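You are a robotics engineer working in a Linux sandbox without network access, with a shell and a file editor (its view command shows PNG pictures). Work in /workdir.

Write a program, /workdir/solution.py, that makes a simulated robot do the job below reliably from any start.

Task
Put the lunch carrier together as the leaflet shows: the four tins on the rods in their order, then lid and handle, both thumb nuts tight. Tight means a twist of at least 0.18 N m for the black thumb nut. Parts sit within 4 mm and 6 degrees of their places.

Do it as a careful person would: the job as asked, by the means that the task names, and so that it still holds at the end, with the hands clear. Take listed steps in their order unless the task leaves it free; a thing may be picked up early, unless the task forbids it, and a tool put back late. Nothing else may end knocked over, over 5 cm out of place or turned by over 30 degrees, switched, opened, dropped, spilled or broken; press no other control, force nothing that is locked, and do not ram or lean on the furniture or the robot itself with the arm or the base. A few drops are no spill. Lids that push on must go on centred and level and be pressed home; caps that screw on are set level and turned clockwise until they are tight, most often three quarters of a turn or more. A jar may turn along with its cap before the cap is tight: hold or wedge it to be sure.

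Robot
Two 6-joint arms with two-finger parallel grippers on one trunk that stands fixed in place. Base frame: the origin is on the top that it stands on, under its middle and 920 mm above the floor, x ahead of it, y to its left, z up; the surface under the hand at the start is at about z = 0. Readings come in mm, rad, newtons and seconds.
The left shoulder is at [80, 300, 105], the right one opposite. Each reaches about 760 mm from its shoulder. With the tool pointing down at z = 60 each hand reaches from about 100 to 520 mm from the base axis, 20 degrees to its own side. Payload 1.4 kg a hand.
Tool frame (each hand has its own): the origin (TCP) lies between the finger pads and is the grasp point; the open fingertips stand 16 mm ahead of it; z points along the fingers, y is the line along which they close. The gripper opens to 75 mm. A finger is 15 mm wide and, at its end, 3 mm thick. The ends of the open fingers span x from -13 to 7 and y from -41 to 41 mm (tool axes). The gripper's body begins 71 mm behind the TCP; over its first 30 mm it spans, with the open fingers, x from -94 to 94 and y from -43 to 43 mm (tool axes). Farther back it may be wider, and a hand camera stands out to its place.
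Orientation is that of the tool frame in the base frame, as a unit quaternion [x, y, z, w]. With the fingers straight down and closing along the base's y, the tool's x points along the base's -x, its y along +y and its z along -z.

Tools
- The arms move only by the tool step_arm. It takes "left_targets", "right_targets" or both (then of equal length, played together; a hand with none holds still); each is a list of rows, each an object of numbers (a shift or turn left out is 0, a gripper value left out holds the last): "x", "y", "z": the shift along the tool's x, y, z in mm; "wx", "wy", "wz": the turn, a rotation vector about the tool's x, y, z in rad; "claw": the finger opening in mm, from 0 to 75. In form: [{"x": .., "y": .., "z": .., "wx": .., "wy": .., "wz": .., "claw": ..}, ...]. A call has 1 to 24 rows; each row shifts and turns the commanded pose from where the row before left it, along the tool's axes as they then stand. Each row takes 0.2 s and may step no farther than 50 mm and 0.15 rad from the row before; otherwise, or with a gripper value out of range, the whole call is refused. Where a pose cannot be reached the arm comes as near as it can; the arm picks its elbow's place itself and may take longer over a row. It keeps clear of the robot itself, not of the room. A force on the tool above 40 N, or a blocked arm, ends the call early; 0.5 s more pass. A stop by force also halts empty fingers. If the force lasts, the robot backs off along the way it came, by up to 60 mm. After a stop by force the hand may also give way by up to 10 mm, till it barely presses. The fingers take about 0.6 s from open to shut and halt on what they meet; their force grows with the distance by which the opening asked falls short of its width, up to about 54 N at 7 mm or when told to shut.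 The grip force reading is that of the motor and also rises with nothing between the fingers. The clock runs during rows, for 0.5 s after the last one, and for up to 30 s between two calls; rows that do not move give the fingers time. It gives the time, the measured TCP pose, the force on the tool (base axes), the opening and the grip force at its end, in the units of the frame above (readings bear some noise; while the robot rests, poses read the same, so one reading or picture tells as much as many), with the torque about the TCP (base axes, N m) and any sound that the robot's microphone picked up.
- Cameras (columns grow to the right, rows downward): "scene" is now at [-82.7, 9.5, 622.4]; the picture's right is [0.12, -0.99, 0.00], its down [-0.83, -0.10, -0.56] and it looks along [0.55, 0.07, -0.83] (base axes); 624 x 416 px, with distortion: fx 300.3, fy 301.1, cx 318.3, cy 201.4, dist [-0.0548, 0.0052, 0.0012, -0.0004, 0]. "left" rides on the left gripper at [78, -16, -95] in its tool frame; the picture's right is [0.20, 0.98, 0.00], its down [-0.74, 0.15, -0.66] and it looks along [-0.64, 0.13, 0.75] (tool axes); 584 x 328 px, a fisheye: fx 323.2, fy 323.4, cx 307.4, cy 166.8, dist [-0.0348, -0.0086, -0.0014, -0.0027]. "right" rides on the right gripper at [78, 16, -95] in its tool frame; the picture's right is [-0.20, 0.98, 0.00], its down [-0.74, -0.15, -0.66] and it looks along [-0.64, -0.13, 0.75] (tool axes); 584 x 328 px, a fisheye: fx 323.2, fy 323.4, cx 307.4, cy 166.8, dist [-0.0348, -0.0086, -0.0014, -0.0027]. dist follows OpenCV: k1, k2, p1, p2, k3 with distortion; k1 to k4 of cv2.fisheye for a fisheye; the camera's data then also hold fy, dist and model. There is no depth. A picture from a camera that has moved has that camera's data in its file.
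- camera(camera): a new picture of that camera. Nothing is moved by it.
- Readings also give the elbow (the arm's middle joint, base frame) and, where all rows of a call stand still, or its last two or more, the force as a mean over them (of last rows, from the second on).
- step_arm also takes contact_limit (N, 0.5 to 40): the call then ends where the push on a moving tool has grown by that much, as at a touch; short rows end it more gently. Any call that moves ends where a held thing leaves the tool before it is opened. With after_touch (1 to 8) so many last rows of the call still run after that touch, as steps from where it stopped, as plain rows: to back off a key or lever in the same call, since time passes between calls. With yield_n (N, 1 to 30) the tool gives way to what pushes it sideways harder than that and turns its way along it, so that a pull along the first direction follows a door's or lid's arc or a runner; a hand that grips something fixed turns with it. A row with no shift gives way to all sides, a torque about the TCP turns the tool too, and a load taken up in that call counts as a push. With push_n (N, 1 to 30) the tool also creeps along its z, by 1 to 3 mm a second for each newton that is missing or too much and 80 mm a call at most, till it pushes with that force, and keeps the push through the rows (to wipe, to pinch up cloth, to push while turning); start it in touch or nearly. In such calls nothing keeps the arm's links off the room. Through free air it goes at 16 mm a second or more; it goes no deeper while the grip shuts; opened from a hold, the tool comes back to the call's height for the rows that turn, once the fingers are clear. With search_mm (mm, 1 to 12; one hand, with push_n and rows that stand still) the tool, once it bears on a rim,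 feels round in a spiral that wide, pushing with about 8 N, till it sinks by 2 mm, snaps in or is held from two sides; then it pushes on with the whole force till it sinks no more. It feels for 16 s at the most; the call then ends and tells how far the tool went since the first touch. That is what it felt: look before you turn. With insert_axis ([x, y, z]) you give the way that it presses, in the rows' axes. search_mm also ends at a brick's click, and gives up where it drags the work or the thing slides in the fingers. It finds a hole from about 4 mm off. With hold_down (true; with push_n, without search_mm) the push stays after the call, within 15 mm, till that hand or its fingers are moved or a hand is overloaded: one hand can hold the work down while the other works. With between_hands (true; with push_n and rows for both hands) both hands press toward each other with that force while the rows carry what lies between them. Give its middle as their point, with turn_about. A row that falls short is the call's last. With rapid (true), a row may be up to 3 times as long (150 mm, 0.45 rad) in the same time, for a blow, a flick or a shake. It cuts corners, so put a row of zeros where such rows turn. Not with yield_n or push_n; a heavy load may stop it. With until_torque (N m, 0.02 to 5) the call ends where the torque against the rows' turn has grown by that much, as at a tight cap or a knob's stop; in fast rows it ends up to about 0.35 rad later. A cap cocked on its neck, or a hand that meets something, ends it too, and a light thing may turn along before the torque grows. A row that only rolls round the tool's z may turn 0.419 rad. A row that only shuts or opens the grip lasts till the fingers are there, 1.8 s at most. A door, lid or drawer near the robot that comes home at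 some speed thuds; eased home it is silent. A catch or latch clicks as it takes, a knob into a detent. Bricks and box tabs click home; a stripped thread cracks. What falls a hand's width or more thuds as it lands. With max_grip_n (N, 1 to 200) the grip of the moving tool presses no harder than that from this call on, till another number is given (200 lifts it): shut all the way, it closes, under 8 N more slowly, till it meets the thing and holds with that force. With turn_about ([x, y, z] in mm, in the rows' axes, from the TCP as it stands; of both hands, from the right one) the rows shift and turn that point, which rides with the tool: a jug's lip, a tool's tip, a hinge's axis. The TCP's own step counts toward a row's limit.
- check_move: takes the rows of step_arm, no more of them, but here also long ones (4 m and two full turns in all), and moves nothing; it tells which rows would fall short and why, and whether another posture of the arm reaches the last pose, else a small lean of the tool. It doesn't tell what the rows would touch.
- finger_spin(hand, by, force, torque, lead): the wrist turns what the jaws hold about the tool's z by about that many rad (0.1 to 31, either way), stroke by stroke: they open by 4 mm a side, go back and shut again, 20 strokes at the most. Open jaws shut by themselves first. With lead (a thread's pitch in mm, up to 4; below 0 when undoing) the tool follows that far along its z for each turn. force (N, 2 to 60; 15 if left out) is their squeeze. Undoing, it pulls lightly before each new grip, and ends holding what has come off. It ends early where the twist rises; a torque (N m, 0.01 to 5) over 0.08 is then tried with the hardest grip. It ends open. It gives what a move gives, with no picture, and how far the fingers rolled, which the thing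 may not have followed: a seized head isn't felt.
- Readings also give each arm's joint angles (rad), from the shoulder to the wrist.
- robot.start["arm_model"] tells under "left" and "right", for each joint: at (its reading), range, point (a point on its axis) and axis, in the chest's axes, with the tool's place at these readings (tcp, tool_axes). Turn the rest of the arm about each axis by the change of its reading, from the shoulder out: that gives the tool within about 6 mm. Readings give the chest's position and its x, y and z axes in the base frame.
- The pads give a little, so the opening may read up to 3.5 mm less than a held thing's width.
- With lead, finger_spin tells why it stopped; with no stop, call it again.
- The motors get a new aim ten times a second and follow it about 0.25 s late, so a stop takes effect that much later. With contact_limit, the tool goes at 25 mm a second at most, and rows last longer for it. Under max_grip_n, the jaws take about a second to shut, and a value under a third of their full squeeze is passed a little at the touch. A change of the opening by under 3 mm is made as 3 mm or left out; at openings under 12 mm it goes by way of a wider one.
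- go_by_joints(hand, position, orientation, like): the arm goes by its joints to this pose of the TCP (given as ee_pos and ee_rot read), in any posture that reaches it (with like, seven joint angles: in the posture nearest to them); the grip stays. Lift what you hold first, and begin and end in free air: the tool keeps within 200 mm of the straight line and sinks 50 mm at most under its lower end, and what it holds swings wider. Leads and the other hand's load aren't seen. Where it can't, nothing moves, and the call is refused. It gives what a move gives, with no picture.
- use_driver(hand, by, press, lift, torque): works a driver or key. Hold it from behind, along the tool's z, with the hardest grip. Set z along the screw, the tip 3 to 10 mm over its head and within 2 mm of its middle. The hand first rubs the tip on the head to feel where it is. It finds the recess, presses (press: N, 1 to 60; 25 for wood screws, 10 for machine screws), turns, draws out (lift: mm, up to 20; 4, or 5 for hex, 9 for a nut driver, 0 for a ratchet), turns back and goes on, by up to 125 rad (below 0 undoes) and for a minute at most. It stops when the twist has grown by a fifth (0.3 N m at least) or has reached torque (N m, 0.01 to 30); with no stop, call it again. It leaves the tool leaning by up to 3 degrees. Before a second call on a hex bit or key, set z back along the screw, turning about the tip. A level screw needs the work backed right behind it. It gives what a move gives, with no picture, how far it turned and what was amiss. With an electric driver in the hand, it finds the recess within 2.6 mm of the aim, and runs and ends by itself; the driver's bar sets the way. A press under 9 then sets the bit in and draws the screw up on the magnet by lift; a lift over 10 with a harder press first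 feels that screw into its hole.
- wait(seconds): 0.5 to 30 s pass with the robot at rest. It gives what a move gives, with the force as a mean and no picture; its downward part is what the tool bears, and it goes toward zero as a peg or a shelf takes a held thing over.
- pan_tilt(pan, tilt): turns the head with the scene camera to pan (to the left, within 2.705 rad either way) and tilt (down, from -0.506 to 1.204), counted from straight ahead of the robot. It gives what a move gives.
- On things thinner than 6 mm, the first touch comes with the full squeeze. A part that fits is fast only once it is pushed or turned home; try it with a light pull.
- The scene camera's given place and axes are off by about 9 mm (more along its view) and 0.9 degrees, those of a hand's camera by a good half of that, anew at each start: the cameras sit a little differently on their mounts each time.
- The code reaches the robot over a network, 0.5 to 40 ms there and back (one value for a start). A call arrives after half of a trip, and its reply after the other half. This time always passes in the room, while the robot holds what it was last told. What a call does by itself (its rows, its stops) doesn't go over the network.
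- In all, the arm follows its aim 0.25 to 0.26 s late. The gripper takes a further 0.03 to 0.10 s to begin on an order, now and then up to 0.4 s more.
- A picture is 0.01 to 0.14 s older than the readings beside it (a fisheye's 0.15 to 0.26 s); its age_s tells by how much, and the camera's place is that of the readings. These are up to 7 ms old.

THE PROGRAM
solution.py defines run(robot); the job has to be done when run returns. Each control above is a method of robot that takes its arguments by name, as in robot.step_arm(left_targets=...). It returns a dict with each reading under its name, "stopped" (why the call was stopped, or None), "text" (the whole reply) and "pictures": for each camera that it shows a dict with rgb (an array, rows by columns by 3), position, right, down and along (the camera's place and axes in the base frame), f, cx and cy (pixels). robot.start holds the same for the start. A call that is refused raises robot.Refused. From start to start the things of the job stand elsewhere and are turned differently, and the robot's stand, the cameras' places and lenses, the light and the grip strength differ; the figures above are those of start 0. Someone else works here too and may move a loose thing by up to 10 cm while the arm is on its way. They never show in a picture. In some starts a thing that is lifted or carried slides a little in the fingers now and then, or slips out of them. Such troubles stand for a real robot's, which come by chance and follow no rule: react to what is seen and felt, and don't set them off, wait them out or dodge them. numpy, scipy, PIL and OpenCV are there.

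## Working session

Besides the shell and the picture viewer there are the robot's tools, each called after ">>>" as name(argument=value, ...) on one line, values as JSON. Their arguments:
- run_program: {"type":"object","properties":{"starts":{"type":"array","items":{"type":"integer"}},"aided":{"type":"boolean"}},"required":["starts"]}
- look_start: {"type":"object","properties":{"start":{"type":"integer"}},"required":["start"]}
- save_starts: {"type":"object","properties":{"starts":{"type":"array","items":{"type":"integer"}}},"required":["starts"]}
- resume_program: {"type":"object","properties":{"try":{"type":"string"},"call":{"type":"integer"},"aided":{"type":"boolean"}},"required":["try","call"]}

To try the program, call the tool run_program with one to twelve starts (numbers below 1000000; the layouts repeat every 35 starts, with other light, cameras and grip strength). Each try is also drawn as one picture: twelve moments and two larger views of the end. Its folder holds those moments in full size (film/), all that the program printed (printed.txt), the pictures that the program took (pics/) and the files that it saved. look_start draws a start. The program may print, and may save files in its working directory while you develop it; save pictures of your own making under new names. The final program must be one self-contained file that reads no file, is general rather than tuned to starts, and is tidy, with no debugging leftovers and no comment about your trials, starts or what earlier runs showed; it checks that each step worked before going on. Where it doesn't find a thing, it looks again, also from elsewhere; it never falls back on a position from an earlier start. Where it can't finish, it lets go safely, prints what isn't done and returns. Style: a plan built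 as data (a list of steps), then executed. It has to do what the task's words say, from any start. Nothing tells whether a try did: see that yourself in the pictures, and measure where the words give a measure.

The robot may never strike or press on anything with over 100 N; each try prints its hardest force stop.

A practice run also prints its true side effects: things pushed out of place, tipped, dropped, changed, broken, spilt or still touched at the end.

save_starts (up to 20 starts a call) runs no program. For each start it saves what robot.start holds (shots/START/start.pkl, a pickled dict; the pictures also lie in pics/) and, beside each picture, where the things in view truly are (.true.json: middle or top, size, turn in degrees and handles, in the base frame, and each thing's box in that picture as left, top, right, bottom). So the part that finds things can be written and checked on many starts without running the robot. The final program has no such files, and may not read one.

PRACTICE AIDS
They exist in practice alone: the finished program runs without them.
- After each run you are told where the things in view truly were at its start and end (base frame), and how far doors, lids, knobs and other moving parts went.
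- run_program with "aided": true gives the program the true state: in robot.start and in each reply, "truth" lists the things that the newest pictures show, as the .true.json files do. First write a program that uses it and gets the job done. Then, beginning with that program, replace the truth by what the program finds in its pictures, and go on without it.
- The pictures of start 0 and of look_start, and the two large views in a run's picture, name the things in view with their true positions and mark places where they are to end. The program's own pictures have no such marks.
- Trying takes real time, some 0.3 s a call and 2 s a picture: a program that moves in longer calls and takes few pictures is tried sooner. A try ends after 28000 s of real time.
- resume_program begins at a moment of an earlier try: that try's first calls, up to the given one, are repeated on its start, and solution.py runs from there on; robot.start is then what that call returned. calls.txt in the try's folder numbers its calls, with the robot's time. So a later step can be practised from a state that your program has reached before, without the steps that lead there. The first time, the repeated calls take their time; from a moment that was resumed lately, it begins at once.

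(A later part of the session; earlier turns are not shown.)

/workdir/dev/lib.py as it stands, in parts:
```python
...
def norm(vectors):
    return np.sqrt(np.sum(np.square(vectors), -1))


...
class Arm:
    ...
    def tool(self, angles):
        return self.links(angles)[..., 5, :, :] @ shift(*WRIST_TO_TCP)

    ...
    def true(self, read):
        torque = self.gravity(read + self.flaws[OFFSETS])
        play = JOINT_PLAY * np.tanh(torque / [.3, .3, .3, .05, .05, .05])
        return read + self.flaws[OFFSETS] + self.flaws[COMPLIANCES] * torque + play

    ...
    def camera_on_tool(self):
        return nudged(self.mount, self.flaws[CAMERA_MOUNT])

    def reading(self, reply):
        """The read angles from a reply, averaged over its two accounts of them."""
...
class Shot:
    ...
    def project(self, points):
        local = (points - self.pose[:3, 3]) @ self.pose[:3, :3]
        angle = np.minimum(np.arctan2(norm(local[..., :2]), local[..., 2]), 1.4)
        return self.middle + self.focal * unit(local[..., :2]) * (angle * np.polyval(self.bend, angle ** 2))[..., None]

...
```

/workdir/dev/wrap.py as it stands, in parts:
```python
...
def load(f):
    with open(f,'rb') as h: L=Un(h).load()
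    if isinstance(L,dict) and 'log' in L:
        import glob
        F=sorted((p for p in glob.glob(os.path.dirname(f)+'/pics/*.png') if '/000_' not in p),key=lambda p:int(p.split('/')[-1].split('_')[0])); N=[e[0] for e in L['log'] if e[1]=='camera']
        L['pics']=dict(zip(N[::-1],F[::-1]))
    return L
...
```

```bash
cd /workdir && cat src/90_nuts* src/95_plan*; cat dev/wrap.py; cat solution.py; grep -n "def whole" -A25 dev/nutexp.py
```

```text
# ---------------------------------------------------------------- the thumb nuts

PITCH, THREAD_START, NUT_SEAT = 1., ROD_TOP - 3, SEAT_HEIGHTS["handle"] + 6
TIGHT, STILL_TIGHT, TOO_HARD = 0.3, 0.22, 0.5    # N m over what a hand reads while its nut runs free
LEFT, RIGHT = -1, 1


def nut_on(cell, side):
    """The nut that is on this rod, if any."""
    place = on_rod(cell.frame.pose, side, THREAD_START)
    return next((part for part in cell.seats if part.shape is NUT and norm((part.pose - place)[:2, 3]) < ROD_X), None)


def note_nut_on_rod(cell, nut):
    side = min((LEFT, RIGHT), key=lambda side: norm((on_rod(cell.frame.pose, side, 0) - nut.pose)[:2, 3]))
    nut.pose = on_rod(cell.frame.pose, side, THREAD_START)
    cell.seats[nut] = inverse(cell.frame.pose) @ nut.pose


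def stays_down(cell, hand, pull):
    """Lift the held thing by so many mm; if it doesn't follow, take the pull back and return True."""
    goal = shift(z=pull) @ hand.where()
    cell.slide(hand, goal, 3, still=2)
    check_hold(hand)
    if hand.miss(goal)[:, 2].min() > -0.54 * pull:
        return False
    cell.slide(hand, shift(z=-1.5) @ hand.where(), GENTLE)
    return True


def catch_thread(cell, hand, side, places, first, width, aside):
    """One try at setting the held nut on its rod, so many mm aside, and turning it into the thread."""
    def at(gap, azimuth=first):
        return shift(*aside) @ on_rod(cell.frame.pose, side, ROD_TOP, azimuth) @ shift(z=gap) @ hand.grip

    cell.settle(hand, at(7), 1.2)
    gauge(cell, hand, places)
    cell.settle(hand, at(3.5), 0.8, rounds=12)
    cell.slide(hand, at(-5), 3)
    cell.drive({hand: hand.solve(at(np.linspace(-5, -6.5, 12), first - np.linspace(0, width, 12)))}, 13, still=2)
    check_hold(hand)
    if stays_down(cell, hand, 8) or stays_down(cell, hand, 9):
        return True
    cell.drive({hand: hand.solve(at(12, first - np.linspace(width, 0, 12)))}, LADEN)
    return False


def start_nut(cell, side):
    """Start a nut on the left or right rod."""
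    if nut_on(cell, side):
        return
    grips, place, goal_costs = GRIPS[NUT].poses, on_rod(cell.frame.pose, side, THREAD_START), {}
    nut = max((thing for thing in cell.things if thing.shape is NUT and thing not in cell.seats),
              key=lambda thing: thing.pose[1, 3])
    for hand in cell.hands:
        costs = grip_cost(cell, hand, nut, place[None], grips, 18).reshape(24, -1)
        by_width = np.maximum.accumulate([np.roll(costs, k, 0) for k in range(4)]).min(1)[1:]
        goal_costs[hand] = np.tile(np.minimum(by_width, by_width[0] + 900).mean(0), 24)
    hand = fetch(cell, nut, goal_costs)
    hand.grip = turn(Z, -math.atan2(hand.grip[1, 2], hand.grip[0, 2])) @ hand.grip
    costs = grip_cost(cell, hand, nut, place @ turn(Z, AZIMUTHS), hand.grip[None], 18)[:, 0]
    first, width = widest_window(costs < costs.min() + 500)
    if width < 14 * DEG:
        raise Trouble("no room to turn the %s" % nut.name)
    first, width = first - max(0, width - 45 * DEG) / 2, min(width, 45 * DEG)
    above = on_rod(cell.frame.pose, side, CLEAR_ABOVE + 3, first) @ hand.grip
    cell.travel(hand, hand.solve(above))
    check_hold(hand)
    cell.settle(hand, above, 2.5, rounds=4)
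    places = stations(cell, cell.other(hand), [nut, cell.frame], place[:3, 3] + [0, 0, 9], 3)
    gauge(cell, hand, places)
    asides = [(0, 0)] + [(1.4 * math.cos(2.4 * k), 1.4 * math.sin(2.4 * k)) for k in range(9)]
    if not any(catch_thread(cell, hand, side, places, first, width, aside) for aside in asides):
        raise Trouble("the %s doesn't take the thread" % nut.name)
    note_nut_on_rod(cell, nut)
    let_go(cell, hand, check=False)


def whole_carrier(cell):
    """The frame and all that is on it as one thing, which is easier to see than a nut alone."""
    places = {part: seat[:3, 3] for part, seat in {cell.frame: shift(), **cell.seats}.items()}
    edges = np.vstack([part.shape.edges + np.r_[place, 0, 0, 0, 0] for part, place in places.items()])
    solids = [Solid(solid.points + place) for part, place in places.items() for solid in part.shape.solids]
    return Thing("carrier", Shape(edges, NO_EDGES, solids), cell.frame.pose)


class Turner:
    """One hand at the nut on its side, with the lean and the range of azimuths in which it has the longest strokes."""

    def __init__(self, cell, hand, other=None):
        self.cell, self.hand, self.nut = cell, hand, nut_on(cell, hand.side)
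        self.place = self.home = shift(*self.nut.pose[:3, 3])    # the nut as this hand has it, now and at first
        self.beyond = 0.                                         # how far beyond its proper place in the fingers it lies
        room = Room(hand, GRIPS[NUT].opening, [thing for thing in cell.things if thing is not self.nut],
                    other_arm=other and other.sweep())
        windows = []
        for tilt in np.arange(45, 86, 10) * DEG:
            heights = on_rod(cell.frame.pose, hand.side, THREAD_START) @ shift(z=[0, -5 * PITCH])
            fine = np.isfinite(room.cost(heights @ turning_grip(AZIMUTHS, tilt)[:, None], least=3))
            windows.append((*widest_window(fine), tilt))
        self.first, self.width, self.tilt = max(windows, key=lambda window: min(window[1], 110 * DEG) + 0.3 * window[2])

    def grip(self, turned):
        """The tool in the nut's axes, so far clockwise from the beginning of a stroke."""
        return turn(Z, self.first - turned) @ shift(-self.beyond) @ turning_grip(0, self.tilt)

    def sweep(self):
        tools = self.home @ self.grip(np.linspace(0, self.width, 4))
        middles, radii = balls_of(self.hand, self.hand.solve(tools), GRIPS[NUT].opening)
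        return middles.reshape(-1, 3), np.tile(radii, 4)

    def narrow(self, width):
        self.first, self.width = self.first - (self.width - width) / 2, width

    def turned(self, tool):
        return wrapped(self.first - math.atan2(tool[1, 2], tool[0, 2]))

    def turns_left(self):
        return (self.cell.seats[self.nut][2, 3] - NUT_SEAT) / PITCH

    def way(self, end, pull):
        """True angles for going on to this turn; the nut is drawn towards its home by up to so many mm."""
        homeward = (self.home - self.place)[:2, 3]
        middle = shift(*homeward * min(1.5, pull / (norm(homeward) + 1e-6))) @ self.place
        return self.hand.solve(middle @ self.grip(np.linspace(self.turned(self.hand.meant()), end, 12)))

    def approach(self):
        carrier = whole_carrier(self.cell)
        grip = inverse(carrier.pose) @ self.place @ self.grip(self.width / 2)
        approach(self.cell, self.hand, carrier, grip, GRIPS[NUT].opening)
        self.place = self.home = shift(*(carrier.pose @ self.cell.seats[self.nut])[:3, 3])

    def look(self):
        """See where the nut lies between the open fingers."""
        carrier = whole_carrier(self.cell)
        if look_closely(self.cell, self.hand, carrier, []):
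            seen = shift(*(carrier.pose @ self.cell.seats[self.nut])[:2, 3], self.place[2, 3])
            self.place = seen if norm(seen - self.place).max() < 8 else self.place
        proper = self.hand.where() @ inverse(turning_grip(0, self.tilt))
        self.beyond = dot((self.place - proper)[:2, 3], unit(proper[:2, 0]))

    def follow(self, turned):
        """The shut fingers have turned the nut by so much: it is where they are, and lower on its rod."""
        tool, lower = self.hand.where(), shift(z=-PITCH * turned / (2 * math.pi))
        self.place = lower @ shift(*(tool @ inverse(self.grip(self.turned(tool))))[:2, 3], self.place[2, 3])
        self.cell.seats[self.nut] = lower @ self.cell.seats[self.nut]

    def twist(self):
        """How hard the nut resists: the torque about its axis, less what was read while it surely ran free."""
        lever = self.grip(self.turned(self.hand.where()))[:3, 3] / 1000
        self.hand.twists.append((self.hand.torque + np.cross(lever, self.hand.force))[2])
        return self.hand.twists[-1] - np.clip(np.median(self.hand.twists[:10]), 0.08, 0.25)


def go_to_nuts(cell):
    """Bring the open fingers of each hand around its nut, ready for strokes of the same length."""
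    cramped, roomy = sorted((Turner(cell, hand) for hand in cell.hands), key=lambda turner: turner.width)
    cramped.narrow(min(cramped.width - 5 * DEG, 100 * DEG))
    turners = [cramped, Turner(cell, roomy.hand, cramped)]
    width = min(turner.width for turner in turners)
    if width < 15 * DEG:
        raise Trouble("no room to turn the nuts")
    for hand in cell.hands:
        park(cell, hand)
    for turner in turners:
        turner.narrow(width)
        turner.approach()
    follow_nuts(cell, turners)
    return turners


def swing(cell, turners, end, pace, pull=0.):
    stopped = cell.drive({turner.hand: turner.way(end, pull) for turner in turners}, pace, still=2)
    if stopped:
        raise Trouble("turning the nuts: " + stopped)


def follow_nuts(cell, turners):
    """The carrier stands where its nuts are."""
    left, right = (turner.place[:2, 3] for turner in sorted(turners, key=lambda turner: turner.hand.side))
    yaw = yaw_of(cell.frame.pose)
    cell.frame.pose = standing(*(left + right) / 2, cell.frame.pose[2, 3],
                               yaw + wrapped(math.atan2(*(left - right)[::-1]) - yaw, math.pi))
    cell.follow_frame()


def regrip(cell, turners):
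    """With open fingers back to the beginning of a stroke, and shut them on the nuts."""
    if max(norm((turner.place - turner.home)[:2, 3]) for turner in turners) > 13:
        clear_hands(cell)
        turners[:] = go_to_nuts(cell)
    for turner in turners:
        turner.beyond = 0.
    swing(cell, turners, 0, 26)
    for turner in turners:
        turner.hand.learn(0.3)
        turner.look()
    cell.set_claw(cell.hands, 0, max_grip_n=FULL_GRIP)
    low, high = GRIPS[NUT].width
    if not all(low < hand.opening < high for hand in cell.hands):
        raise Trouble("a hand has missed its nut")
    for turner in turners:
        turner.follow(0)


def stroke(cell, turners, hands, limit, longest=math.pi):
    """Grip both nuts, and turn those in these hands till they resist; returns the hands whose nuts have not."""
    regrip(cell, turners)
    going = {turner: [] for turner in turners if turner.hand in hands}
    starts = [turner.turned(turner.hand.where()) for turner in turners]
    width = min(turners[0].width, longest)
    careful = any(turner.turns_left() < 0.8 or max(turner.hand.twists[-2:], default=0) > 0.3 for turner in going)
    count = max(4, round(width / (10 * DEG))) if careful else math.ceil(width / (55 * DEG))
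    for end in np.linspace(0, width, 1 + count)[1:]:
        swing(cell, list(going), end, 10 if careful else 20, 9)
        for turner, twists in list(going.items()):
            twists.append(turner.twist())
            if twists[-1] > TOO_HARD or np.median(([0, 0] + twists)[-3:]) > limit:
                del going[turner]
                ease(cell, turner.hand)
        if not going:
            break
    for turner, start in zip(turners, starts):
        turner.follow(turner.turned(turner.hand.where()) - start)
    follow_nuts(cell, turners)
    cell.set_claw(cell.hands, GRIPS[NUT].opening)
    return [turner.hand for turner in going]


def tighten_nuts(cell):
    """Run both nuts down side by side till they are tight, and try them again with a fresh grip."""
    turners, loose = go_to_nuts(cell), cell.hands
    for _ in range(4):
        while loose and min(turner.turns_left() for turner in turners) > -3:
            loose = stroke(cell, turners, loose, TIGHT)
        loose = stroke(cell, turners, cell.hands, STILL_TIGHT, 40 * DEG)
        if not loose:
            return
    raise Trouble("the nuts don't get tight")


# ---------------------------------------------------------------- the job

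def draw_back(cell, hand):
    """Take an empty hand out from whatever may stand around its fingers."""
    if hand.where()[2, 3] > 290:
        return
    ease(cell, hand)
    cell.set_claw([hand], max(hand.claw, hand.opening + 14))
    for back in (STAND_OFF, STAND_OFF / 2):
        goal = hand.meant() @ shift(z=-back)
        if np.isfinite(cell.room(hand).cost(goal[None], least=0)):
            cell.slide(hand, goal, 8)
            return


def put_back(cell, hand):
    """Return the held thing to where it was taken from."""
    thing = hand.held
    hand.wanted = hand.now
    if thing is cell.frame or thing in cell.seats:
        return let_go(cell, hand, check=False)
    over_rods = norm((thing.pose - cell.frame.pose)[:2, 3]) < (ROD_X + 20 if thing.shape is NUT else 30)
    rise_by = CLEAR_ABOVE - thing.pose[2, 3] if over_rods else LIFT + hand.taken_from[2, 3] - thing.pose[2, 3]
    if over_rods and thing.shape is NUT and stays_down(cell, hand, 9):
        note_nut_on_rod(cell, thing)
        return let_go(cell, hand, check=False)
    goal = shift(z=max(rise_by, 0)) @ hand.meant()
    for share in np.linspace(1, 0, 2 + int(max(rise_by, 0) // 30))[1:]:
        cell.slide(hand, shift(z=-share * max(rise_by, 0)) @ goal, GENTLE)
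        check_hold(hand)
        if hand.miss(hand.meant())[:, 2].min() < -14:
            return let_go(cell, hand, check=False)
    put_aside(cell, hand, hand.taken_from)


def clear_hands(cell):
    """Empty both hands and take them out of the way."""
    for hand in sorted(cell.hands, key=lambda hand: hand.held is not None):
        try:
            if hand.held:
                put_back(cell, hand)
        except Trouble as trouble:
            print("While putting back:", trouble)
            if hand.held:
                raise
        draw_back(cell, hand)
        park(cell, hand)


def regroup(cell):
    """After a step has failed: free the hands, and find out how things stand."""
    if cell.last_grip:
        cell.failed_grips.append(cell.last_grip)
    clear_hands(cell)
    if cell.frame:
        look_again(cell)


PLAN = ([("find the parts", survey), ("stand the frame within reach of both hands", set_up_frame)]
        + [("put the %s on the rods" % name, put_on_rods, name) for name in SEAT_HEIGHTS]
        + [("start the left nut", start_nut, LEFT), ("start the right nut", start_nut, RIGHT)]
        + [("tighten both nuts", tighten_nuts), ("take the hands clear", clear_hands)])
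TRIES = 4


def carry_out(cell, what, skill, *details):
    """Do one step of the plan, with a few tries; returns whether it worked."""
    for attempt in range(TRIES):
        try:
            if attempt:
                regroup(cell)
            cell.last_grip = None
            skill(cell, *details)
            print("Done:", what)
            return True
        except (Trouble, cell.robot.Refused) as trouble:
            print("Could not %s: %s" % (what, trouble))
    return False


def run(robot):
    cell = Cell(robot)
    for number, step in enumerate(PLAN):
        if not carry_out(cell, *step):
            carry_out(cell, "let go and take the hands clear", clear_hands)
            print("Not done:", "; ".join(what for what, *_ in PLAN[number:]))
            return
import sys, os, pickle, time, traceback, copy, json
sys.path.insert(0,'/workdir/dev')
import lib
from lib import *
np.set_printoptions(precision=2,suppress=True,linewidth=200)
def ps(T): return '(%.1f %.1f %.1f yaw %.2f tilt %.2f)'%(*T[:3,3],yaw_of(T)/DEG,tilt_of(T)/DEG)
SHAPES={n:getattr(lib,n) for n in ('TIN','FRAME','LID','HANDLE','NUT','TRAY','UNSEEN')}
class Pk(pickle.Pickler):
    def persistent_id(s,o):
        for n,v in SHAPES.items():
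            if o is v: return n
        if isinstance(o,Rec): return 'ROBOT'
class Un(pickle.Unpickler):
    def persistent_load(s,n): return SHAPES.get(n)
def off(t,F):
    p=carry(inverse(F.pose)@t.pose,t.shape.holes); return (p-np.sign(p[:,:1])*[80,0,0]-[0,0,222]).ravel()
def dump(o,f):
    with open(f,'wb') as h: Pk(h).dump(o)
def load(f):
    with open(f,'rb') as h: L=Un(h).load()
    if isinstance(L,dict) and 'log' in L:
        import glob
        F=sorted((p for p in glob.glob(os.path.dirname(f)+'/pics/*.png') if '/000_' not in p),key=lambda p:int(p.split('/')[-1].split('_')[0])); N=[e[0] for e in L['log'] if e[1]=='camera']
        L['pics']=dict(zip(N[::-1],F[::-1]))
    return L
def extra(r): return [l for l in r['text'].split('\n') if not l.startswith(('hardest press','left_','right_','chest','head','time','left joints','right joints'))]
class Rec:
    def __init__(s,robot,n=0): s.r=robot; s.start=robot.start; s.Refused=robot.Refused; s.n=n; s.log=[]; s.cell=None; s.truth={}; s.nuts={}; s.last=robot.start; s.fits=[]; s.t0=time.time()
    def __getattr__(s,name):
        if name.startswith('__'): raise AttributeError(name)
        def f(**kw):
            r=getattr(s.r,name)(**kw); s.n+=1
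            for t in r.get('truth') or []:
                s.truth[t['name']]=t
                if 'nut' in t['name'] and t['centre'][2]>200:
                    k=[k for k,o in s.nuts.items() if norm(np.subtract(o['centre'],t['centre']))<60]; s.nuts[k[0] if k else len(s.nuts)]=t
            if 'left_ee_pos' in r:
                s.last=r
                if [l for l in extra(r) if not l.startswith('stops so far')]: print('   [%d]'%s.n,extra(r))
            st={h.name:(h.aim.copy(),h.wanted.copy(),h.heading.copy(),h.lead(h.wanted),h.held and h.held.name) for h in s.cell.hands} if s.cell else None
            s.log.append((s.n,name,{k:(len(v) if k.endswith('targets') else v) for k,v in kw.items()},{k:v for k,v in r.items() if k not in('pictures','text')},st)); return r
        return f
    def ck(s,tag=''):
        for h in s.cell.hands:
            if h.last_shot: h.last_shot.kept_gradients=None
        dump(s.cell,f'ck_{s.n}.pkl'); print('== checkpoint',s.n,tag,'t=%.0f real=%.0f cpu=%.0f mem=%d'%(s.last['time_s'],time.time()-s.t0,time.process_time(),__import__('resource').getrusage(0).ru_maxrss//1024))
def begin(robot,resume=None):
    R=Rec(robot)
    if resume: R.n=resume[1]; cell=load('/workdir/runs/%s/ck_%d.pkl'%resume); cell.robot=R
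    else: cell=Cell(R)
    R.cell=cell; fit0=lib.best_fit
    def fit(shots,loose,things,*a,**kw):
        b=copy.copy(things); S=[copy.copy(x) for x in shots]; TT=[copy.copy(t) for t in things]; P=[t.pose for t in loose]
        for x in S: x.kept_gradients=x.rgb=None
        ok=fit0(shots,loose,things,*a,**kw)
        R.fits.append(dict(n=R.n,shots=S,things=TT,loose={TT[things.index(t)]:v for t,v in loose.items()},args=a,kw=kw,after=[t.pose for t in loose],cams=[x.pose for x in shots],support=[t.support for t in loose]))
        for t,p in zip(loose,P): d=step_between(p,t.pose); print('   fit#%d [%d] %s %s moved'%(len(R.fits)-1,R.n,t.name,ps(t.pose)),(d[:3]/DEG).round(1),d[3:].round(1),'sup %.2f %.2f %.2f'%(*t.support,t.seen),'' if ok else 'NO',off(t,cell.frame).round(1) if len(loose)>1 and t.shape is not FRAME else '')
        return ok
    lib.best_fit=fit; sn=Cell.snap
    def snap(c,h): s=sn(c,h); s.number=R.n; return s
    Cell.snap=snap
    return R,cell
def finish(R): dump(dict(log=R.log,fits=R.fits),'log.pkl'); print(' '*2100)
def named(cell,n): return [t for t in cell.things if t.name==n][0]
def state(R,h,tag=''): print('  ',tag,'[%d]'%R.n,'miss',step_between(h.meant(),h.where())*[1/DEG,1/DEG,1/DEG,1,1,1],'F',R.last[h.name+'_force'],'T',R.last[h.name+'_torque'],'open',h.opening)
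def main(robot,body,resume=None):
    R,cell=begin(robot,resume)
    try: body(R,cell)
    except Exception: traceback.print_exc(file=sys.stdout)
    finish(R)
def tru(R,tag='',what=('nut',),cam='scene'):
    r=R.camera(camera=cam)
    print('  T',tag,[(t['name'][-5:],t['centre'],t['yaw'],t['tilt']) for t in r.get('truth') or [] if any(w in t['name'] for w in what)])
import sys; sys.path.insert(0,'/workdir/dev')
from nutexp import *
def run(robot): main(robot,whole)
20:def whole(R,cell,first=0):
21-    hook(R)
22-    for step in lib.PLAN[first:]:
23-        ok=carry_out(cell,*step); R.ck(step[0])
24-        if not ok: carry_out(cell,'let go',lib.clear_hands); print('NOT DONE'); return
25-    print('base',[np.median(h.twists[:10]).round(2) for h in cell.hands])
```

```bash
cd /workdir && cat dev/pr.sh; grep -n "lid" runs/025_start3/printed.txt | head -40; cat dev/cl.py; cat dev/vf.py; ls runs/025_start3/film
```

```text
for r in ${@:-$(ls -d /workdir/runs/* | tail -1)}; do echo "## $r"; cut -c1-230 $r/printed.txt | grep -v '^ *$' | tr -s ' '; done
9:   fit#6 [140] lid (492.2 -284.7 3.3 yaw 92.04 tilt 0.00) moved [-0. -0. -0.] [-0.2  0.2 -0.3] sup 0.82 0.69 0.76  
66:   fit#41 [376] lid (490.9 -283.5 3.8 yaw 92.02 tilt 0.39) moved [ 0.3 -0.2 -0. ] [-1.3  1.2  0.5] sup 0.70 0.58 0.64  
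67:   fit#42 [379] lid (491.0 -283.3 3.9 yaw 92.26 tilt 0.71) moved [ 0.2 -0.2  0.2] [ 0.1  0.1 -0.2] sup 0.74 0.53 0.64  
68:   fit#43 [395] lid (351.1 91.4 233.6 yaw 70.20 tilt 0.67) moved [-0.6  0.1 -0.6] [-1.1  0.3  0. ] sup 0.48 0.43 0.46  [-0.   0.4 15.8  0.   3.1 17.6]
70:   fit#44 [403] lid (354.1 91.1 221.9 yaw 69.55 tilt 0.90) moved [-1.   0.7 -1.3] [ 1.1  0.1 -1.3] sup 0.53 0.47 0.49  [ 0.7 -2.5  3.1  0.7  0.6  5.4]
72:   fit#45 [413] lid (352.1 91.0 204.2 yaw 71.22 tilt 0.77) moved [ 0.5 -0.4  0.5] [-0.4  0.   0.1] sup 0.56 0.51 0.53  [ -0.3   0.9 -13.1  -0.3   2.  -15.2]
74:   fit#46 [420] lid (345.8 87.7 200.7 yaw 67.23 tilt 0.46) moved [ 0.3 -0.4 -4.4] [-6.4 -3.2  3.9] sup 0.26 0.29 0.27 NO 
75:   fit#47 [422] lid (345.6 87.7 201.0 yaw 66.57 tilt 0.25) moved [ 0.2 -0.2 -5.1] [-6.6 -3.2  4.2] sup 0.28 0.26 0.27 NO 
76:Could not put the lid on the rods: the lid is not where it was put
78:   fit#49 [489] lid (351.3 90.7 197.5 yaw 70.66 tilt 0.00) moved [ 0. -0. -1.] [-0.9 -0.2  0.7] sup 0.45 0.32 0.39  
84:   fit#55 [489] lid (351.2 91.0 198.8 yaw 70.71 tilt 0.00) moved [ 0.  -0.  -0.9] [-2.4  0.3  2. ] sup 0.49 0.29 0.40  
86:   fit#57 [551] lid (352.0 91.1 198.1 yaw 71.55 tilt 0.00) moved [ 0.  -0.  -0.1] [-0.1  0.3  1.2] sup 0.45 0.32 0.40  
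92:   fit#63 [551] lid (352.0 91.2 196.5 yaw 70.30 tilt 0.00) moved [ 0.  -0.  -0.6] [-0.3  0.8 -0.3] sup 0.44 0.33 0.40  
94:   fit#65 [613] lid (352.1 90.4 195.6 yaw 70.51 tilt 0.00) moved [ 0.  -0.  -1.1] [-0.1 -0.4 -1.2] sup 0.39 0.37 0.38  
100:   fit#71 [613] lid (351.7 91.1 197.9 yaw 70.11 tilt 0.00) moved [ 0.  -0.  -0.7] [-1.3  0.5  1. ] sup 0.44 0.29 0.37  
101:Could not put the lid on the rods: not found: lid
103:   fit#73 [675] lid (351.4 90.5 197.7 yaw 70.58 tilt 0.00) moved [ 0.  -0.  -1.1] [-0.8 -0.4  0.9] sup 0.44 0.33 0.39  
109:   fit#79 [675] lid (351.5 90.7 197.4 yaw 70.49 tilt 0.00) moved [ 0.  -0.  -0.3] [-1.4  0.2  0.6] sup 0.44 0.34 0.40  
111:   fit#81 [737] lid (350.5 91.4 195.2 yaw 72.19 tilt 0.00) moved [ 0.  -0.   0.5] [-1.6  0.5 -1.7] sup 0.38 0.37 0.38  
117:   fit#87 [737] lid (350.3 90.7 199.4 yaw 72.06 tilt 0.00) moved [0.  0.  1.2] [-2.6  0.2  2.5] sup 0.47 0.33 0.41  
119:   fit#89 [799] lid (351.8 90.9 198.3 yaw 70.40 tilt 0.00) moved [ 0.  -0.  -1.2] [-0.4  0.   1.5] sup 0.48 0.29 0.39  
125:   fit#95 [799] lid (351.7 90.9 198.4 yaw 70.56 tilt 0.00) moved [ 0.  -0.  -0.3] [-1.2  0.4  1.5] sup 0.49 0.31 0.41  
126:Could not put the lid on the rods: not found: green tin, lid
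128:   fit#97 [861] lid (351.1 90.6 198.4 yaw 70.66 tilt 0.00) moved [ 0. -0. -1.] [-1.1 -0.3  1.5] sup 0.50 0.31 0.41  
134:   fit#103 [861] lid (351.4 90.9 197.5 yaw 70.49 tilt 0.00) moved [ 0.  -0.  -0.3] [-1.5  0.3  0.7] sup 0.45 0.33 0.40  
136:   fit#105 [923] lid (352.0 90.5 196.5 yaw 71.34 tilt 0.00) moved [ 0.   0.  -0.3] [-0.1 -0.3 -0.4] sup 0.40 0.30 0.36  
142:   fit#111 [923] lid (352.5 90.9 195.9 yaw 71.19 tilt 0.00) moved [ 0.  -0.   0.3] [-0.5  0.4 -0.9] sup 0.39 0.30 0.35  
144:   fit#113 [985] lid (351.1 90.4 199.3 yaw 71.92 tilt 0.00) moved [ 0.  -0.   0.3] [-1.  -0.5  2.4] sup 0.54 0.36 0.47  
150:Could not put the lid on the rods: not found: green tin
151:== checkpoint 985 put the lid on the rods t=2283 real=2530 cpu=438 mem=635
# cl.py run first last hand : call log
from wrap import *
run,a,b,hn=sys.argv[1],int(sys.argv[2]),int(sys.argv[3]),sys.argv[4]
import glob,re
d='/workdir/runs/'+run
L=load(d+'/log.pkl')['log']
cks=sorted(int(re.findall(r'ck_(\d+)',f)[0]) for f in glob.glob(d+'/ck_*.pkl'))
cell=load(d+'/ck_%d.pkl'%cks[-1]); h=[x for x in cell.hands if x.name[0]==hn][0]
for i,(n,name,kw,r,st) in enumerate(L):
    if a<=n<=b:
        if name=='camera':
            tt=[(t['name'][-5:],t['centre'],t['yaw'],t['tilt']) for t in r.get('truth') or [] if any(w in t['name'] for w in sys.argv[5:])]
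            print(n,'cam',kw['camera'][0],str(tt).replace('.0','') if tt else ''); continue
        if not any(k.startswith(h.name) for k in kw): continue
        now=h.tool(h.true(h.reading(r))); w=h.tool(h.true(st[h.name][1]))
        print(n,kw.get(h.name+'_targets'),'at',now[:3,3].round(1),'az %.0f'%(math.atan2(now[1,2],now[0,2])/DEG),'miss',(now-w)[:3,3].round(1),'F',np.round(r[h.name+'_force']).astype(int),'Tz',r[h.name+'_torque'][2],'o',r[h.name+'_opening'],(r['stopped'] or '')[:30])
# view fits: vf.py run idx[,idx...] [size]
import sys; sys.path.insert(0,'/workdir/dev')
from wrap import *
from dv import overlay,sheet
def getfit(L,i,after=True):
    f=L['fits'][i]; S=[copy.copy(s) for s in f['shots']]; TT=[copy.copy(t) for t in f['things']]; loose={TT[f['things'].index(t)]:v for t,v in f['loose'].items()}
    for s in S:
        if s.rgb is None: s.rgb=np.ascontiguousarray(cv2.imread(L['pics'][s.number])[:,:,::-1])
    if after:
        for s,p in zip(S,f['cams']): s.pose=p
        for t,p in zip(loose,f['after']): t.pose=p
    return S,loose,TT
if __name__=='__main__':
    ims=[]
    for a in sys.argv[1:]:
        run,idx=a.split(':'); L=load(f'runs/{run}/log.pkl')
        for i in idx.split(','):
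            S,loose,TT=getfit(L,int(i)); ims+=[overlay(s,loose,TT,1.6) for s in S]
    sheet(ims,2)
00_0s.png
01_59s.png
02_119s.png
03_208s.png
04_341s.png
05_529s.png
06_806s.png
07_1052s.png
08_1311s.png
09_1543s.png
10_1907s.png
11_2283s.png
```

```bash
cd /workdir && export OMP_NUM_THREADS=1 && python3 dev/cl.py 025_start3 372 430 r lid frame green; python3 dev/cl.py 025_start3 372 430 l lid | grep -v cam;  python3 dev/vf.py 025_start3:45,46,47
```

```text
372 cam l [('frame', [348, 97, 111], -108, 0), ('d tin', [349, 96, 173], -109, 0), ('r lid', [492, -277, 20], -87, 0)]
374 24 at [ 472.4 -325.4   75.6] az 62 miss [1.8 0.  1.3] F [-2  0  2] Tz -0.05 o 40.6 
375 2 at [ 472.5 -325.    74.7] az 62 miss [1.9 0.4 0.4] F [-4  1  1] Tz -0.01 o 40.6 
376 cam r [('frame', [348, 97, 111], -108, 0), ('d tin', [349, 96, 173], -109, 0), ('r lid', [492, -277, 20], -87, 0)]
377 8 at [ 478.6 -307.5   56.3] az 62 miss [ 0.2 -0.6  0.6] F [ 0 -1  3] Tz 0.04 o 40.6 
378 2 at [ 478.6 -307.5   55.9] az 62 miss [ 0.3 -0.6  0.1] F [0 0 3] Tz 0.05 o 40.6 
379 cam r [('frame', [348, 97, 111], -108, 0), ('d tin', [349, 96, 173], -109, 0), ('r lid', [492, -277, 20], -87, 0)]
380 8 at [ 487.3 -288.9   36.7] az 62 miss [-0.4  0.6 -0.1] F [ 0 -1  3] Tz 0.04 o 40.6 
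381 2 at [ 487.3 -288.9   36.7] az 62 miss [-0.4  0.6 -0.1] F [ 0 -1  2] Tz 0.05 o 40.6 
382 2 at [ 487.6 -289.    36.4] az 62 miss [-0.1  0.4 -0.4] F [ 1 -2  3] Tz 0.04 o 20.3 
383 8 at [ 483.  -289.2   78.1] az 63 miss [-4.6 -0.1 -3.2] F [ 1  0 -5] Tz 0.03 o 20.3 
384 24 at [385.1  -5.5 282.4] az 45 miss [ 36.8 -93.1  14.8] F [-4 -4 -7] Tz 0.08 o 20.3 
385 10 at [344.5  85.9 265.6] az 40 miss [-3.8 -1.6 -2. ] F [-4 -7 -8] Tz 0.07 o 20.3 
386 2 at [345.4  86.7 266.3] az 40 miss [-2.9 -0.9 -1.3] F [-4 -8 -7] Tz 0.06 o 20.3 
387 2 at [347.3  87.  266. ] az 41 miss [-1.1 -0.5 -1.6] F [-5 -7 -9] Tz -0.02 o 20.3 
389 cam l [('frame', [348, 97, 111], -108, 0), ('d tin', [349, 96, 173], -109, 0), ('r lid', [347, 97, 248], -109, 1)]
391 cam l [('frame', [348, 97, 111], -108, 0), ('d tin', [349, 96, 173], -109, 0), ('r lid', [348, 97, 248], -109, 1)]
394 cam l [('frame', [348, 97, 111], -108, 0), ('d tin', [349, 96, 173], -109, 0), ('r lid', [348, 97, 248], -109, 1)]
395 cam r [('frame', [348, 97, 111], -108, 0), ('d tin', [349, 96, 173], -109, 0), ('r lid', [348, 97, 248], -109, 1)]
396 5 at [348.9  87.3 254. ] az 42 miss [-0.2  0.9 -2.3] F [4 8 4] Tz -0.06 o 20.3 
397 2 at [349.   86.3 254.7] az 42 miss [-0.1 -0.1 -1.6] F [3 4 2] Tz 0.07 o 20.3 
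398 cam l [('frame', [348, 97, 111], -108, 0), ('d tin', [349, 96, 173], -109, 0), ('r lid', [349, 97, 235], -108, 1)]
400 cam l [('frame', [348, 97, 111], -108, 0), ('d tin', [349, 96, 173], -109, 0), ('r lid', [349, 97, 236], -108, 1)]
402 cam l [('frame', [348, 97, 111], -108, 0), ('d tin', [349, 96, 173], -109, 0), ('r lid', [349, 97, 236], -108, 1)]
403 cam r [('frame', [348, 97, 111], -108, 0), ('d tin', [349, 96, 173], -109, 0), ('r lid', [349, 97, 236], -108, 1)]
404 4 at [348.1  85.4 253.7] az 43 miss [ 0.2 -0.1 -1.4] F [4 7 6] Tz -0.08 o 20.3 
405 5 at [348.2  85.5 247.4] az 43 miss [ 0.3 -0.  -0.6] F [4 8 5] Tz -0.06 o 20.3 
406 4 at [347.4  85.4 242.3] az 43 miss [-0.5 -0.1 -0.2] F [4 7 4] Tz -0.05 o 20.3 
407 4 at [347.6  85.7 237.3] az 43 miss [-0.2  0.2  0.2] F [3 7 4] Tz -0.05 o 20.3 
408 cam l [('frame', [348, 97, 111], -108, 0), ('d tin', [349, 96, 173], -109, 0), ('r lid', [348, 96, 218], -107, 1)]
410 cam l [('frame', [348, 97, 111], -108, 0), ('d tin', [349, 96, 173], -109, 0), ('r lid', [348, 96, 218], -107, 1)]
412 cam l [('frame', [348, 97, 111], -108, 0), ('d tin', [349, 96, 173], -109, 0), ('r lid', [348, 96, 218], -107, 1)]
413 cam r [('frame', [348, 97, 111], -108, 0), ('d tin', [349, 96, 173], -109, 0), ('r lid', [348, 96, 218], -107, 1)]
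415 3 at [348.1  85.5 239.1] az 44 miss [-1.  -0.2  0.9] F [-5 -5 -6] Tz -0.16 o 20.3 
416 4 at [347.7  85.4 232.6] az 44 miss [-1.4 -0.2  4.4] F [0 4 8] Tz -0.25 o 20.3 
417 1 at [346.9  85.7 233. ] az 44 miss [-0.7  0.2  0.4] F [3 4 6] Tz 0.03 o 20.3 
418 2 at [346.8  85.8 233. ] az 44 miss [-0.9  0.4  0.4] F [0 0 0] Tz 0.0 o 40.6 
419 7 at [334.4  71.9 251.6] az 44 miss [1.4 0.5 0.4] F [3 4 0] Tz 0.07 o 40.6 
420 cam r [('frame', [348, 97, 111], -108, 0), ('d tin', [349, 96, 173], -109, 0), ('r lid', [348, 97, 215], -107, 5)]
421 7 at [318.7  57.7 270.3] az 44 miss [0.3 0.4 0.6] F [ 2  0 -3] Tz 0.06 o 40.6 
422 cam r [('frame', [348, 97, 111], -108, 0), ('d tin', [349, 96, 173], -109, 0), ('r lid', [348, 97, 215], -107, 5)]
423 1 at [318.9  58.  272. ] az 44 miss [0.2 0.3 1.8] F [2 4 4] Tz -0.04 o 40.6 
424 2 at [319.2  58.1 272.5] az 44 miss [0.5 0.4 2.2] F [-2 -4 -5] Tz 0.0 o 54.2 
425 9 at [289.3  29.7 307.2] az 44 miss [ 0.1  0.1 -0. ] F [ 1  0 -3] Tz 0.13 o 54.2 
426 24 at [ 208.9 -492.5  302.6] az -52 miss [ 2.3 -3.8 -5.9] F [-1  0 -2] Tz -0.06 o 54.2 
427 4 at [ 209.3 -487.7  306.2] az -51 miss [ 2.7  1.1 -2.4] F [ 0 -1 -2] Tz -0.04 o 54.2 
429 cam l [('frame', [348, 97, 111], -108, 0), ('d tin', [349, 96, 173], -109, 0), ('r lid', [348, 97, 215], -107, 5)]
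373 24 at [215.1 484.7 315.9] az 45 miss [-1.7  0.1 -0.2] F [0 2 0] Tz -0.03 o 22.2 
388 23 at [313.2 236.4 222. ] az -64 miss [ 0.8  0.5 -0.8] F [0 0 2] Tz 0.06 o 19.1 
390 17 at [383.  204.3 285.5] az -63 miss [-1.1 -0.1  0.5] F [0 0 3] Tz 0.11 o 19.1 
392 24 at [243.8 156.8 272.2] az -9 miss [-0.3 -0.6  1.3] F [0 1 2] Tz -0.07 o 19.1 
393 4 at [242.8 156.7 271.4] az -5 miss [-1.3 -0.6  0.6] F [ 1  4 -4] Tz -0.12 o 19.1 
399 18 at [312.8 236.8 222.7] az -65 miss [ 0.5  0.8 -0.1] F [ 0 -2  1] Tz 0.05 o 19.1 
401 17 at [384.3 204.4 285. ] az -63 miss [0.2 0.  0. ] F [-2  0 -1] Tz -0.01 o 19.1 
409 17 at [311.9 234.9 222.2] az -65 miss [-0.5 -1.  -0.6] F [2 3 1] Tz 0.01 o 19.1 
411 17 at [244.7 155.6 272.6] az -6 miss [ 0.6 -1.7  1.8] F [ 2 -1  3] Tz -0.07 o 19.1 
414 16 at [217.  484.9 316.3] az 45 miss [0.2 0.3 0.2] F [ 1  0 -3] Tz 0.09 o 19.1 
428 18 at [301.4 246.9 307.4] az -45 miss [-0.1  0.6  0.6] F [-1  0  1] Tz 0.02 o 19.1 
430 18 at [460.9 352.6 304.1] az 26 miss [-0.8  0.3 -1.1] F [ 0  1 -2] Tz -0.09 o 19.1 
```

View /workdir/dev/m1.png

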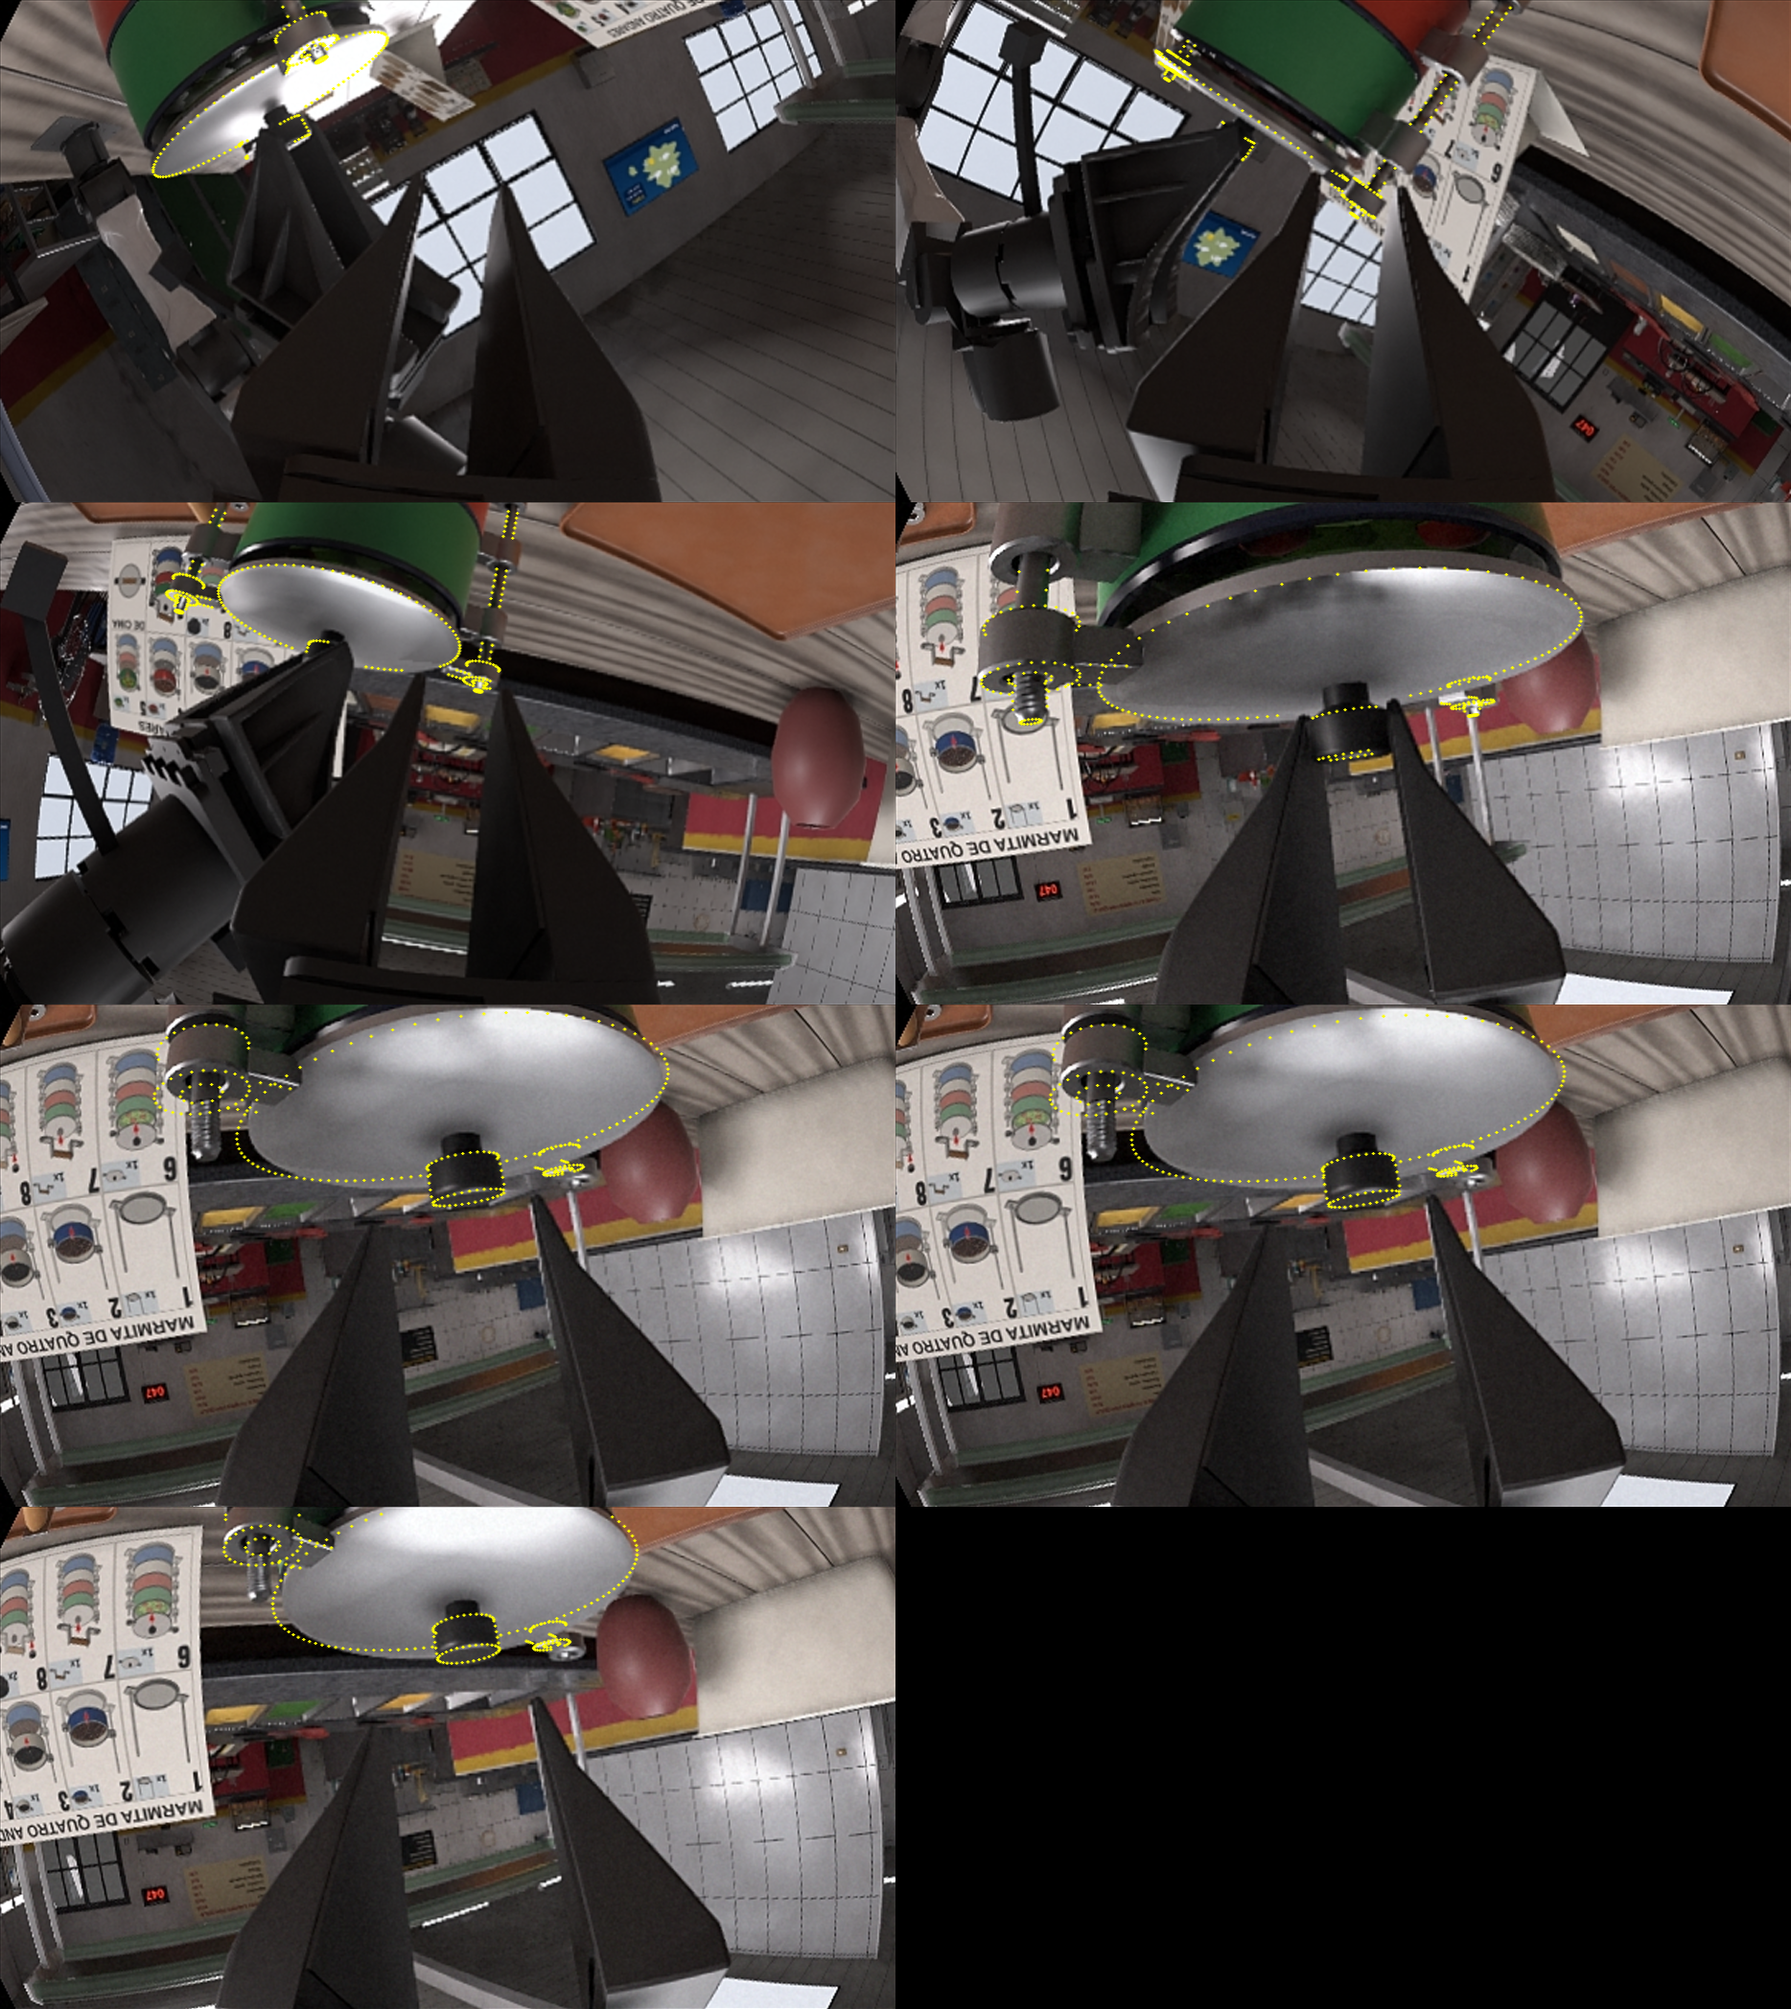

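```bash
cd /workdir && export OMP_NUM_THREADS=1 && cat > dev/crop.py <<'E'
# crop.py run first last word [n] : crops around a true thing from the run's pictures
from wrap import *
run,a,b,w=sys.argv[1],int(sys.argv[2]),int(sys.argv[3]),sys.argv[4]; N=int(sys.argv[5]) if len(sys.argv)>5 else 9
L=load('/workdir/runs/'+run+'/log.pkl'); C=[]
for n,name,kw,r,st in L['log']:
    if name=='camera' and a<=n<=b:
        for t in r.get('truth') or []:
            if w in t['name']:
                bx=[v for k,v in t.items() if 'box' in k]
                if bx:
                    bx=bx[0]; bx=bx.get(kw['camera']) if isinstance(bx,dict) else bx
                    if bx: C.append((min(bx[2]-bx[0],400)*(bx[1]>3)*(bx[0]>3)*(bx[2]<580),n,bx))
                else: print(t); sys.exit()
C=sorted(C)[::-1][:N]; ims=[]
for _,n,bx in C:
    im=cv2.imread(L['pics'][n]); cx,cy=(bx[0]+bx[2])/2,(bx[1]+bx[3])/2; s=max(bx[2]-bx[0],bx[3]-bx[1])*0.7
    M=np.array([[300/s,0,300-cx*300/s],[0,300/s,225-cy*300/s]]); o=cv2.warpAffine(im,M,(600,450),flags=cv2.INTER_CUBIC); o=(255*(o/255)**0.7).astype(np.uint8)
    cv2.putText(o,str(n),(5,25),0,0.8,(0,255,255),2); ims.append(o)
while len(ims)%3: ims.append(ims[0]*0)
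cv2.imwrite('/workdir/dev/m1.png',np.vstack([np.hstack(ims[i:i+3]) for i in range(0,len(ims),3)]))
E
python3 dev/crop.py 025_start3 425 560 lid 6
```

```text
{'name': 'lunch carrier lid', 'centre': [348.0, 97.0, 215.0], 'size': [178.0, 124.0, 31.0], 'yaw': -107.0, 'tilt': 5, 'foot_top_z': [191.0, 239.0]}
```

```bash
cd /workdir && export OMP_NUM_THREADS=1 && cat > dev/crop.py <<'E'
# crop.py run first last x y z size [n] : crops around a point from the run's hand pictures
from wrap import *
import glob,re
run,a,b=sys.argv[1],int(sys.argv[2]),int(sys.argv[3]); P=np.array(list(map(float,sys.argv[4:7]))); size=float(sys.argv[7]); N=int(sys.argv[8]) if len(sys.argv)>8 else 9
d='/workdir/runs/'+run; L=load(d+'/log.pkl'); C=[]
cks=sorted(int(re.findall(r'ck_(\d+)',f)[0]) for f in glob.glob(d+'/ck_*.pkl')); cell=load(d+'/ck_%d.pkl'%cks[-1]); last=None
for n,name,kw,r,st in L['log']:
    if 'left_ee_pos' in r: last=r
    if name=='camera' and a<=n<=b and kw['camera']!='scene':
        h=[x for x in cell.hands if x.name==kw['camera']][0]; s=copy.copy(h.last_shot); s.pose=h.tool(h.true(h.reading(last)))@h.camera_on_tool()
        px=s.project(P[None])[0]; dist=norm(P-s.pose[:3,3])
        if 40<px[0]<544 and 25<px[1]<300: C.append((dist,n,px,s.pose))
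C=sorted(C,key=lambda c:c[0])[:N]; ims=[]
for dist,n,(cx,cy),pose in C:
    im=cv2.imread(L['pics'][n]); s=323*size/dist; ang=math.degrees(math.atan2(pose[2,0],-pose[2,1]))
    M=cv2.getRotationMatrix2D((cx,cy),ang,600/s); M[:,2]+=[300-cx,225-cy]; o=cv2.warpAffine(im,M,(600,450),flags=cv2.INTER_CUBIC); o=(255*(o/255)**0.7).astype(np.uint8)
    cv2.putText(o,str(n),(5,25),0,0.8,(0,255,255),2); ims.append(o)
while len(ims)%3: ims.append(ims[0]*0)
cv2.imwrite('/workdir/dev/m1.png',np.vstack([np.hstack(ims[i:i+3]) for i in range(0,len(ims),3)]))
E
python3 dev/crop.py 025_start3 425 560 351 91 205 230 9
```

```text
(no output)
```

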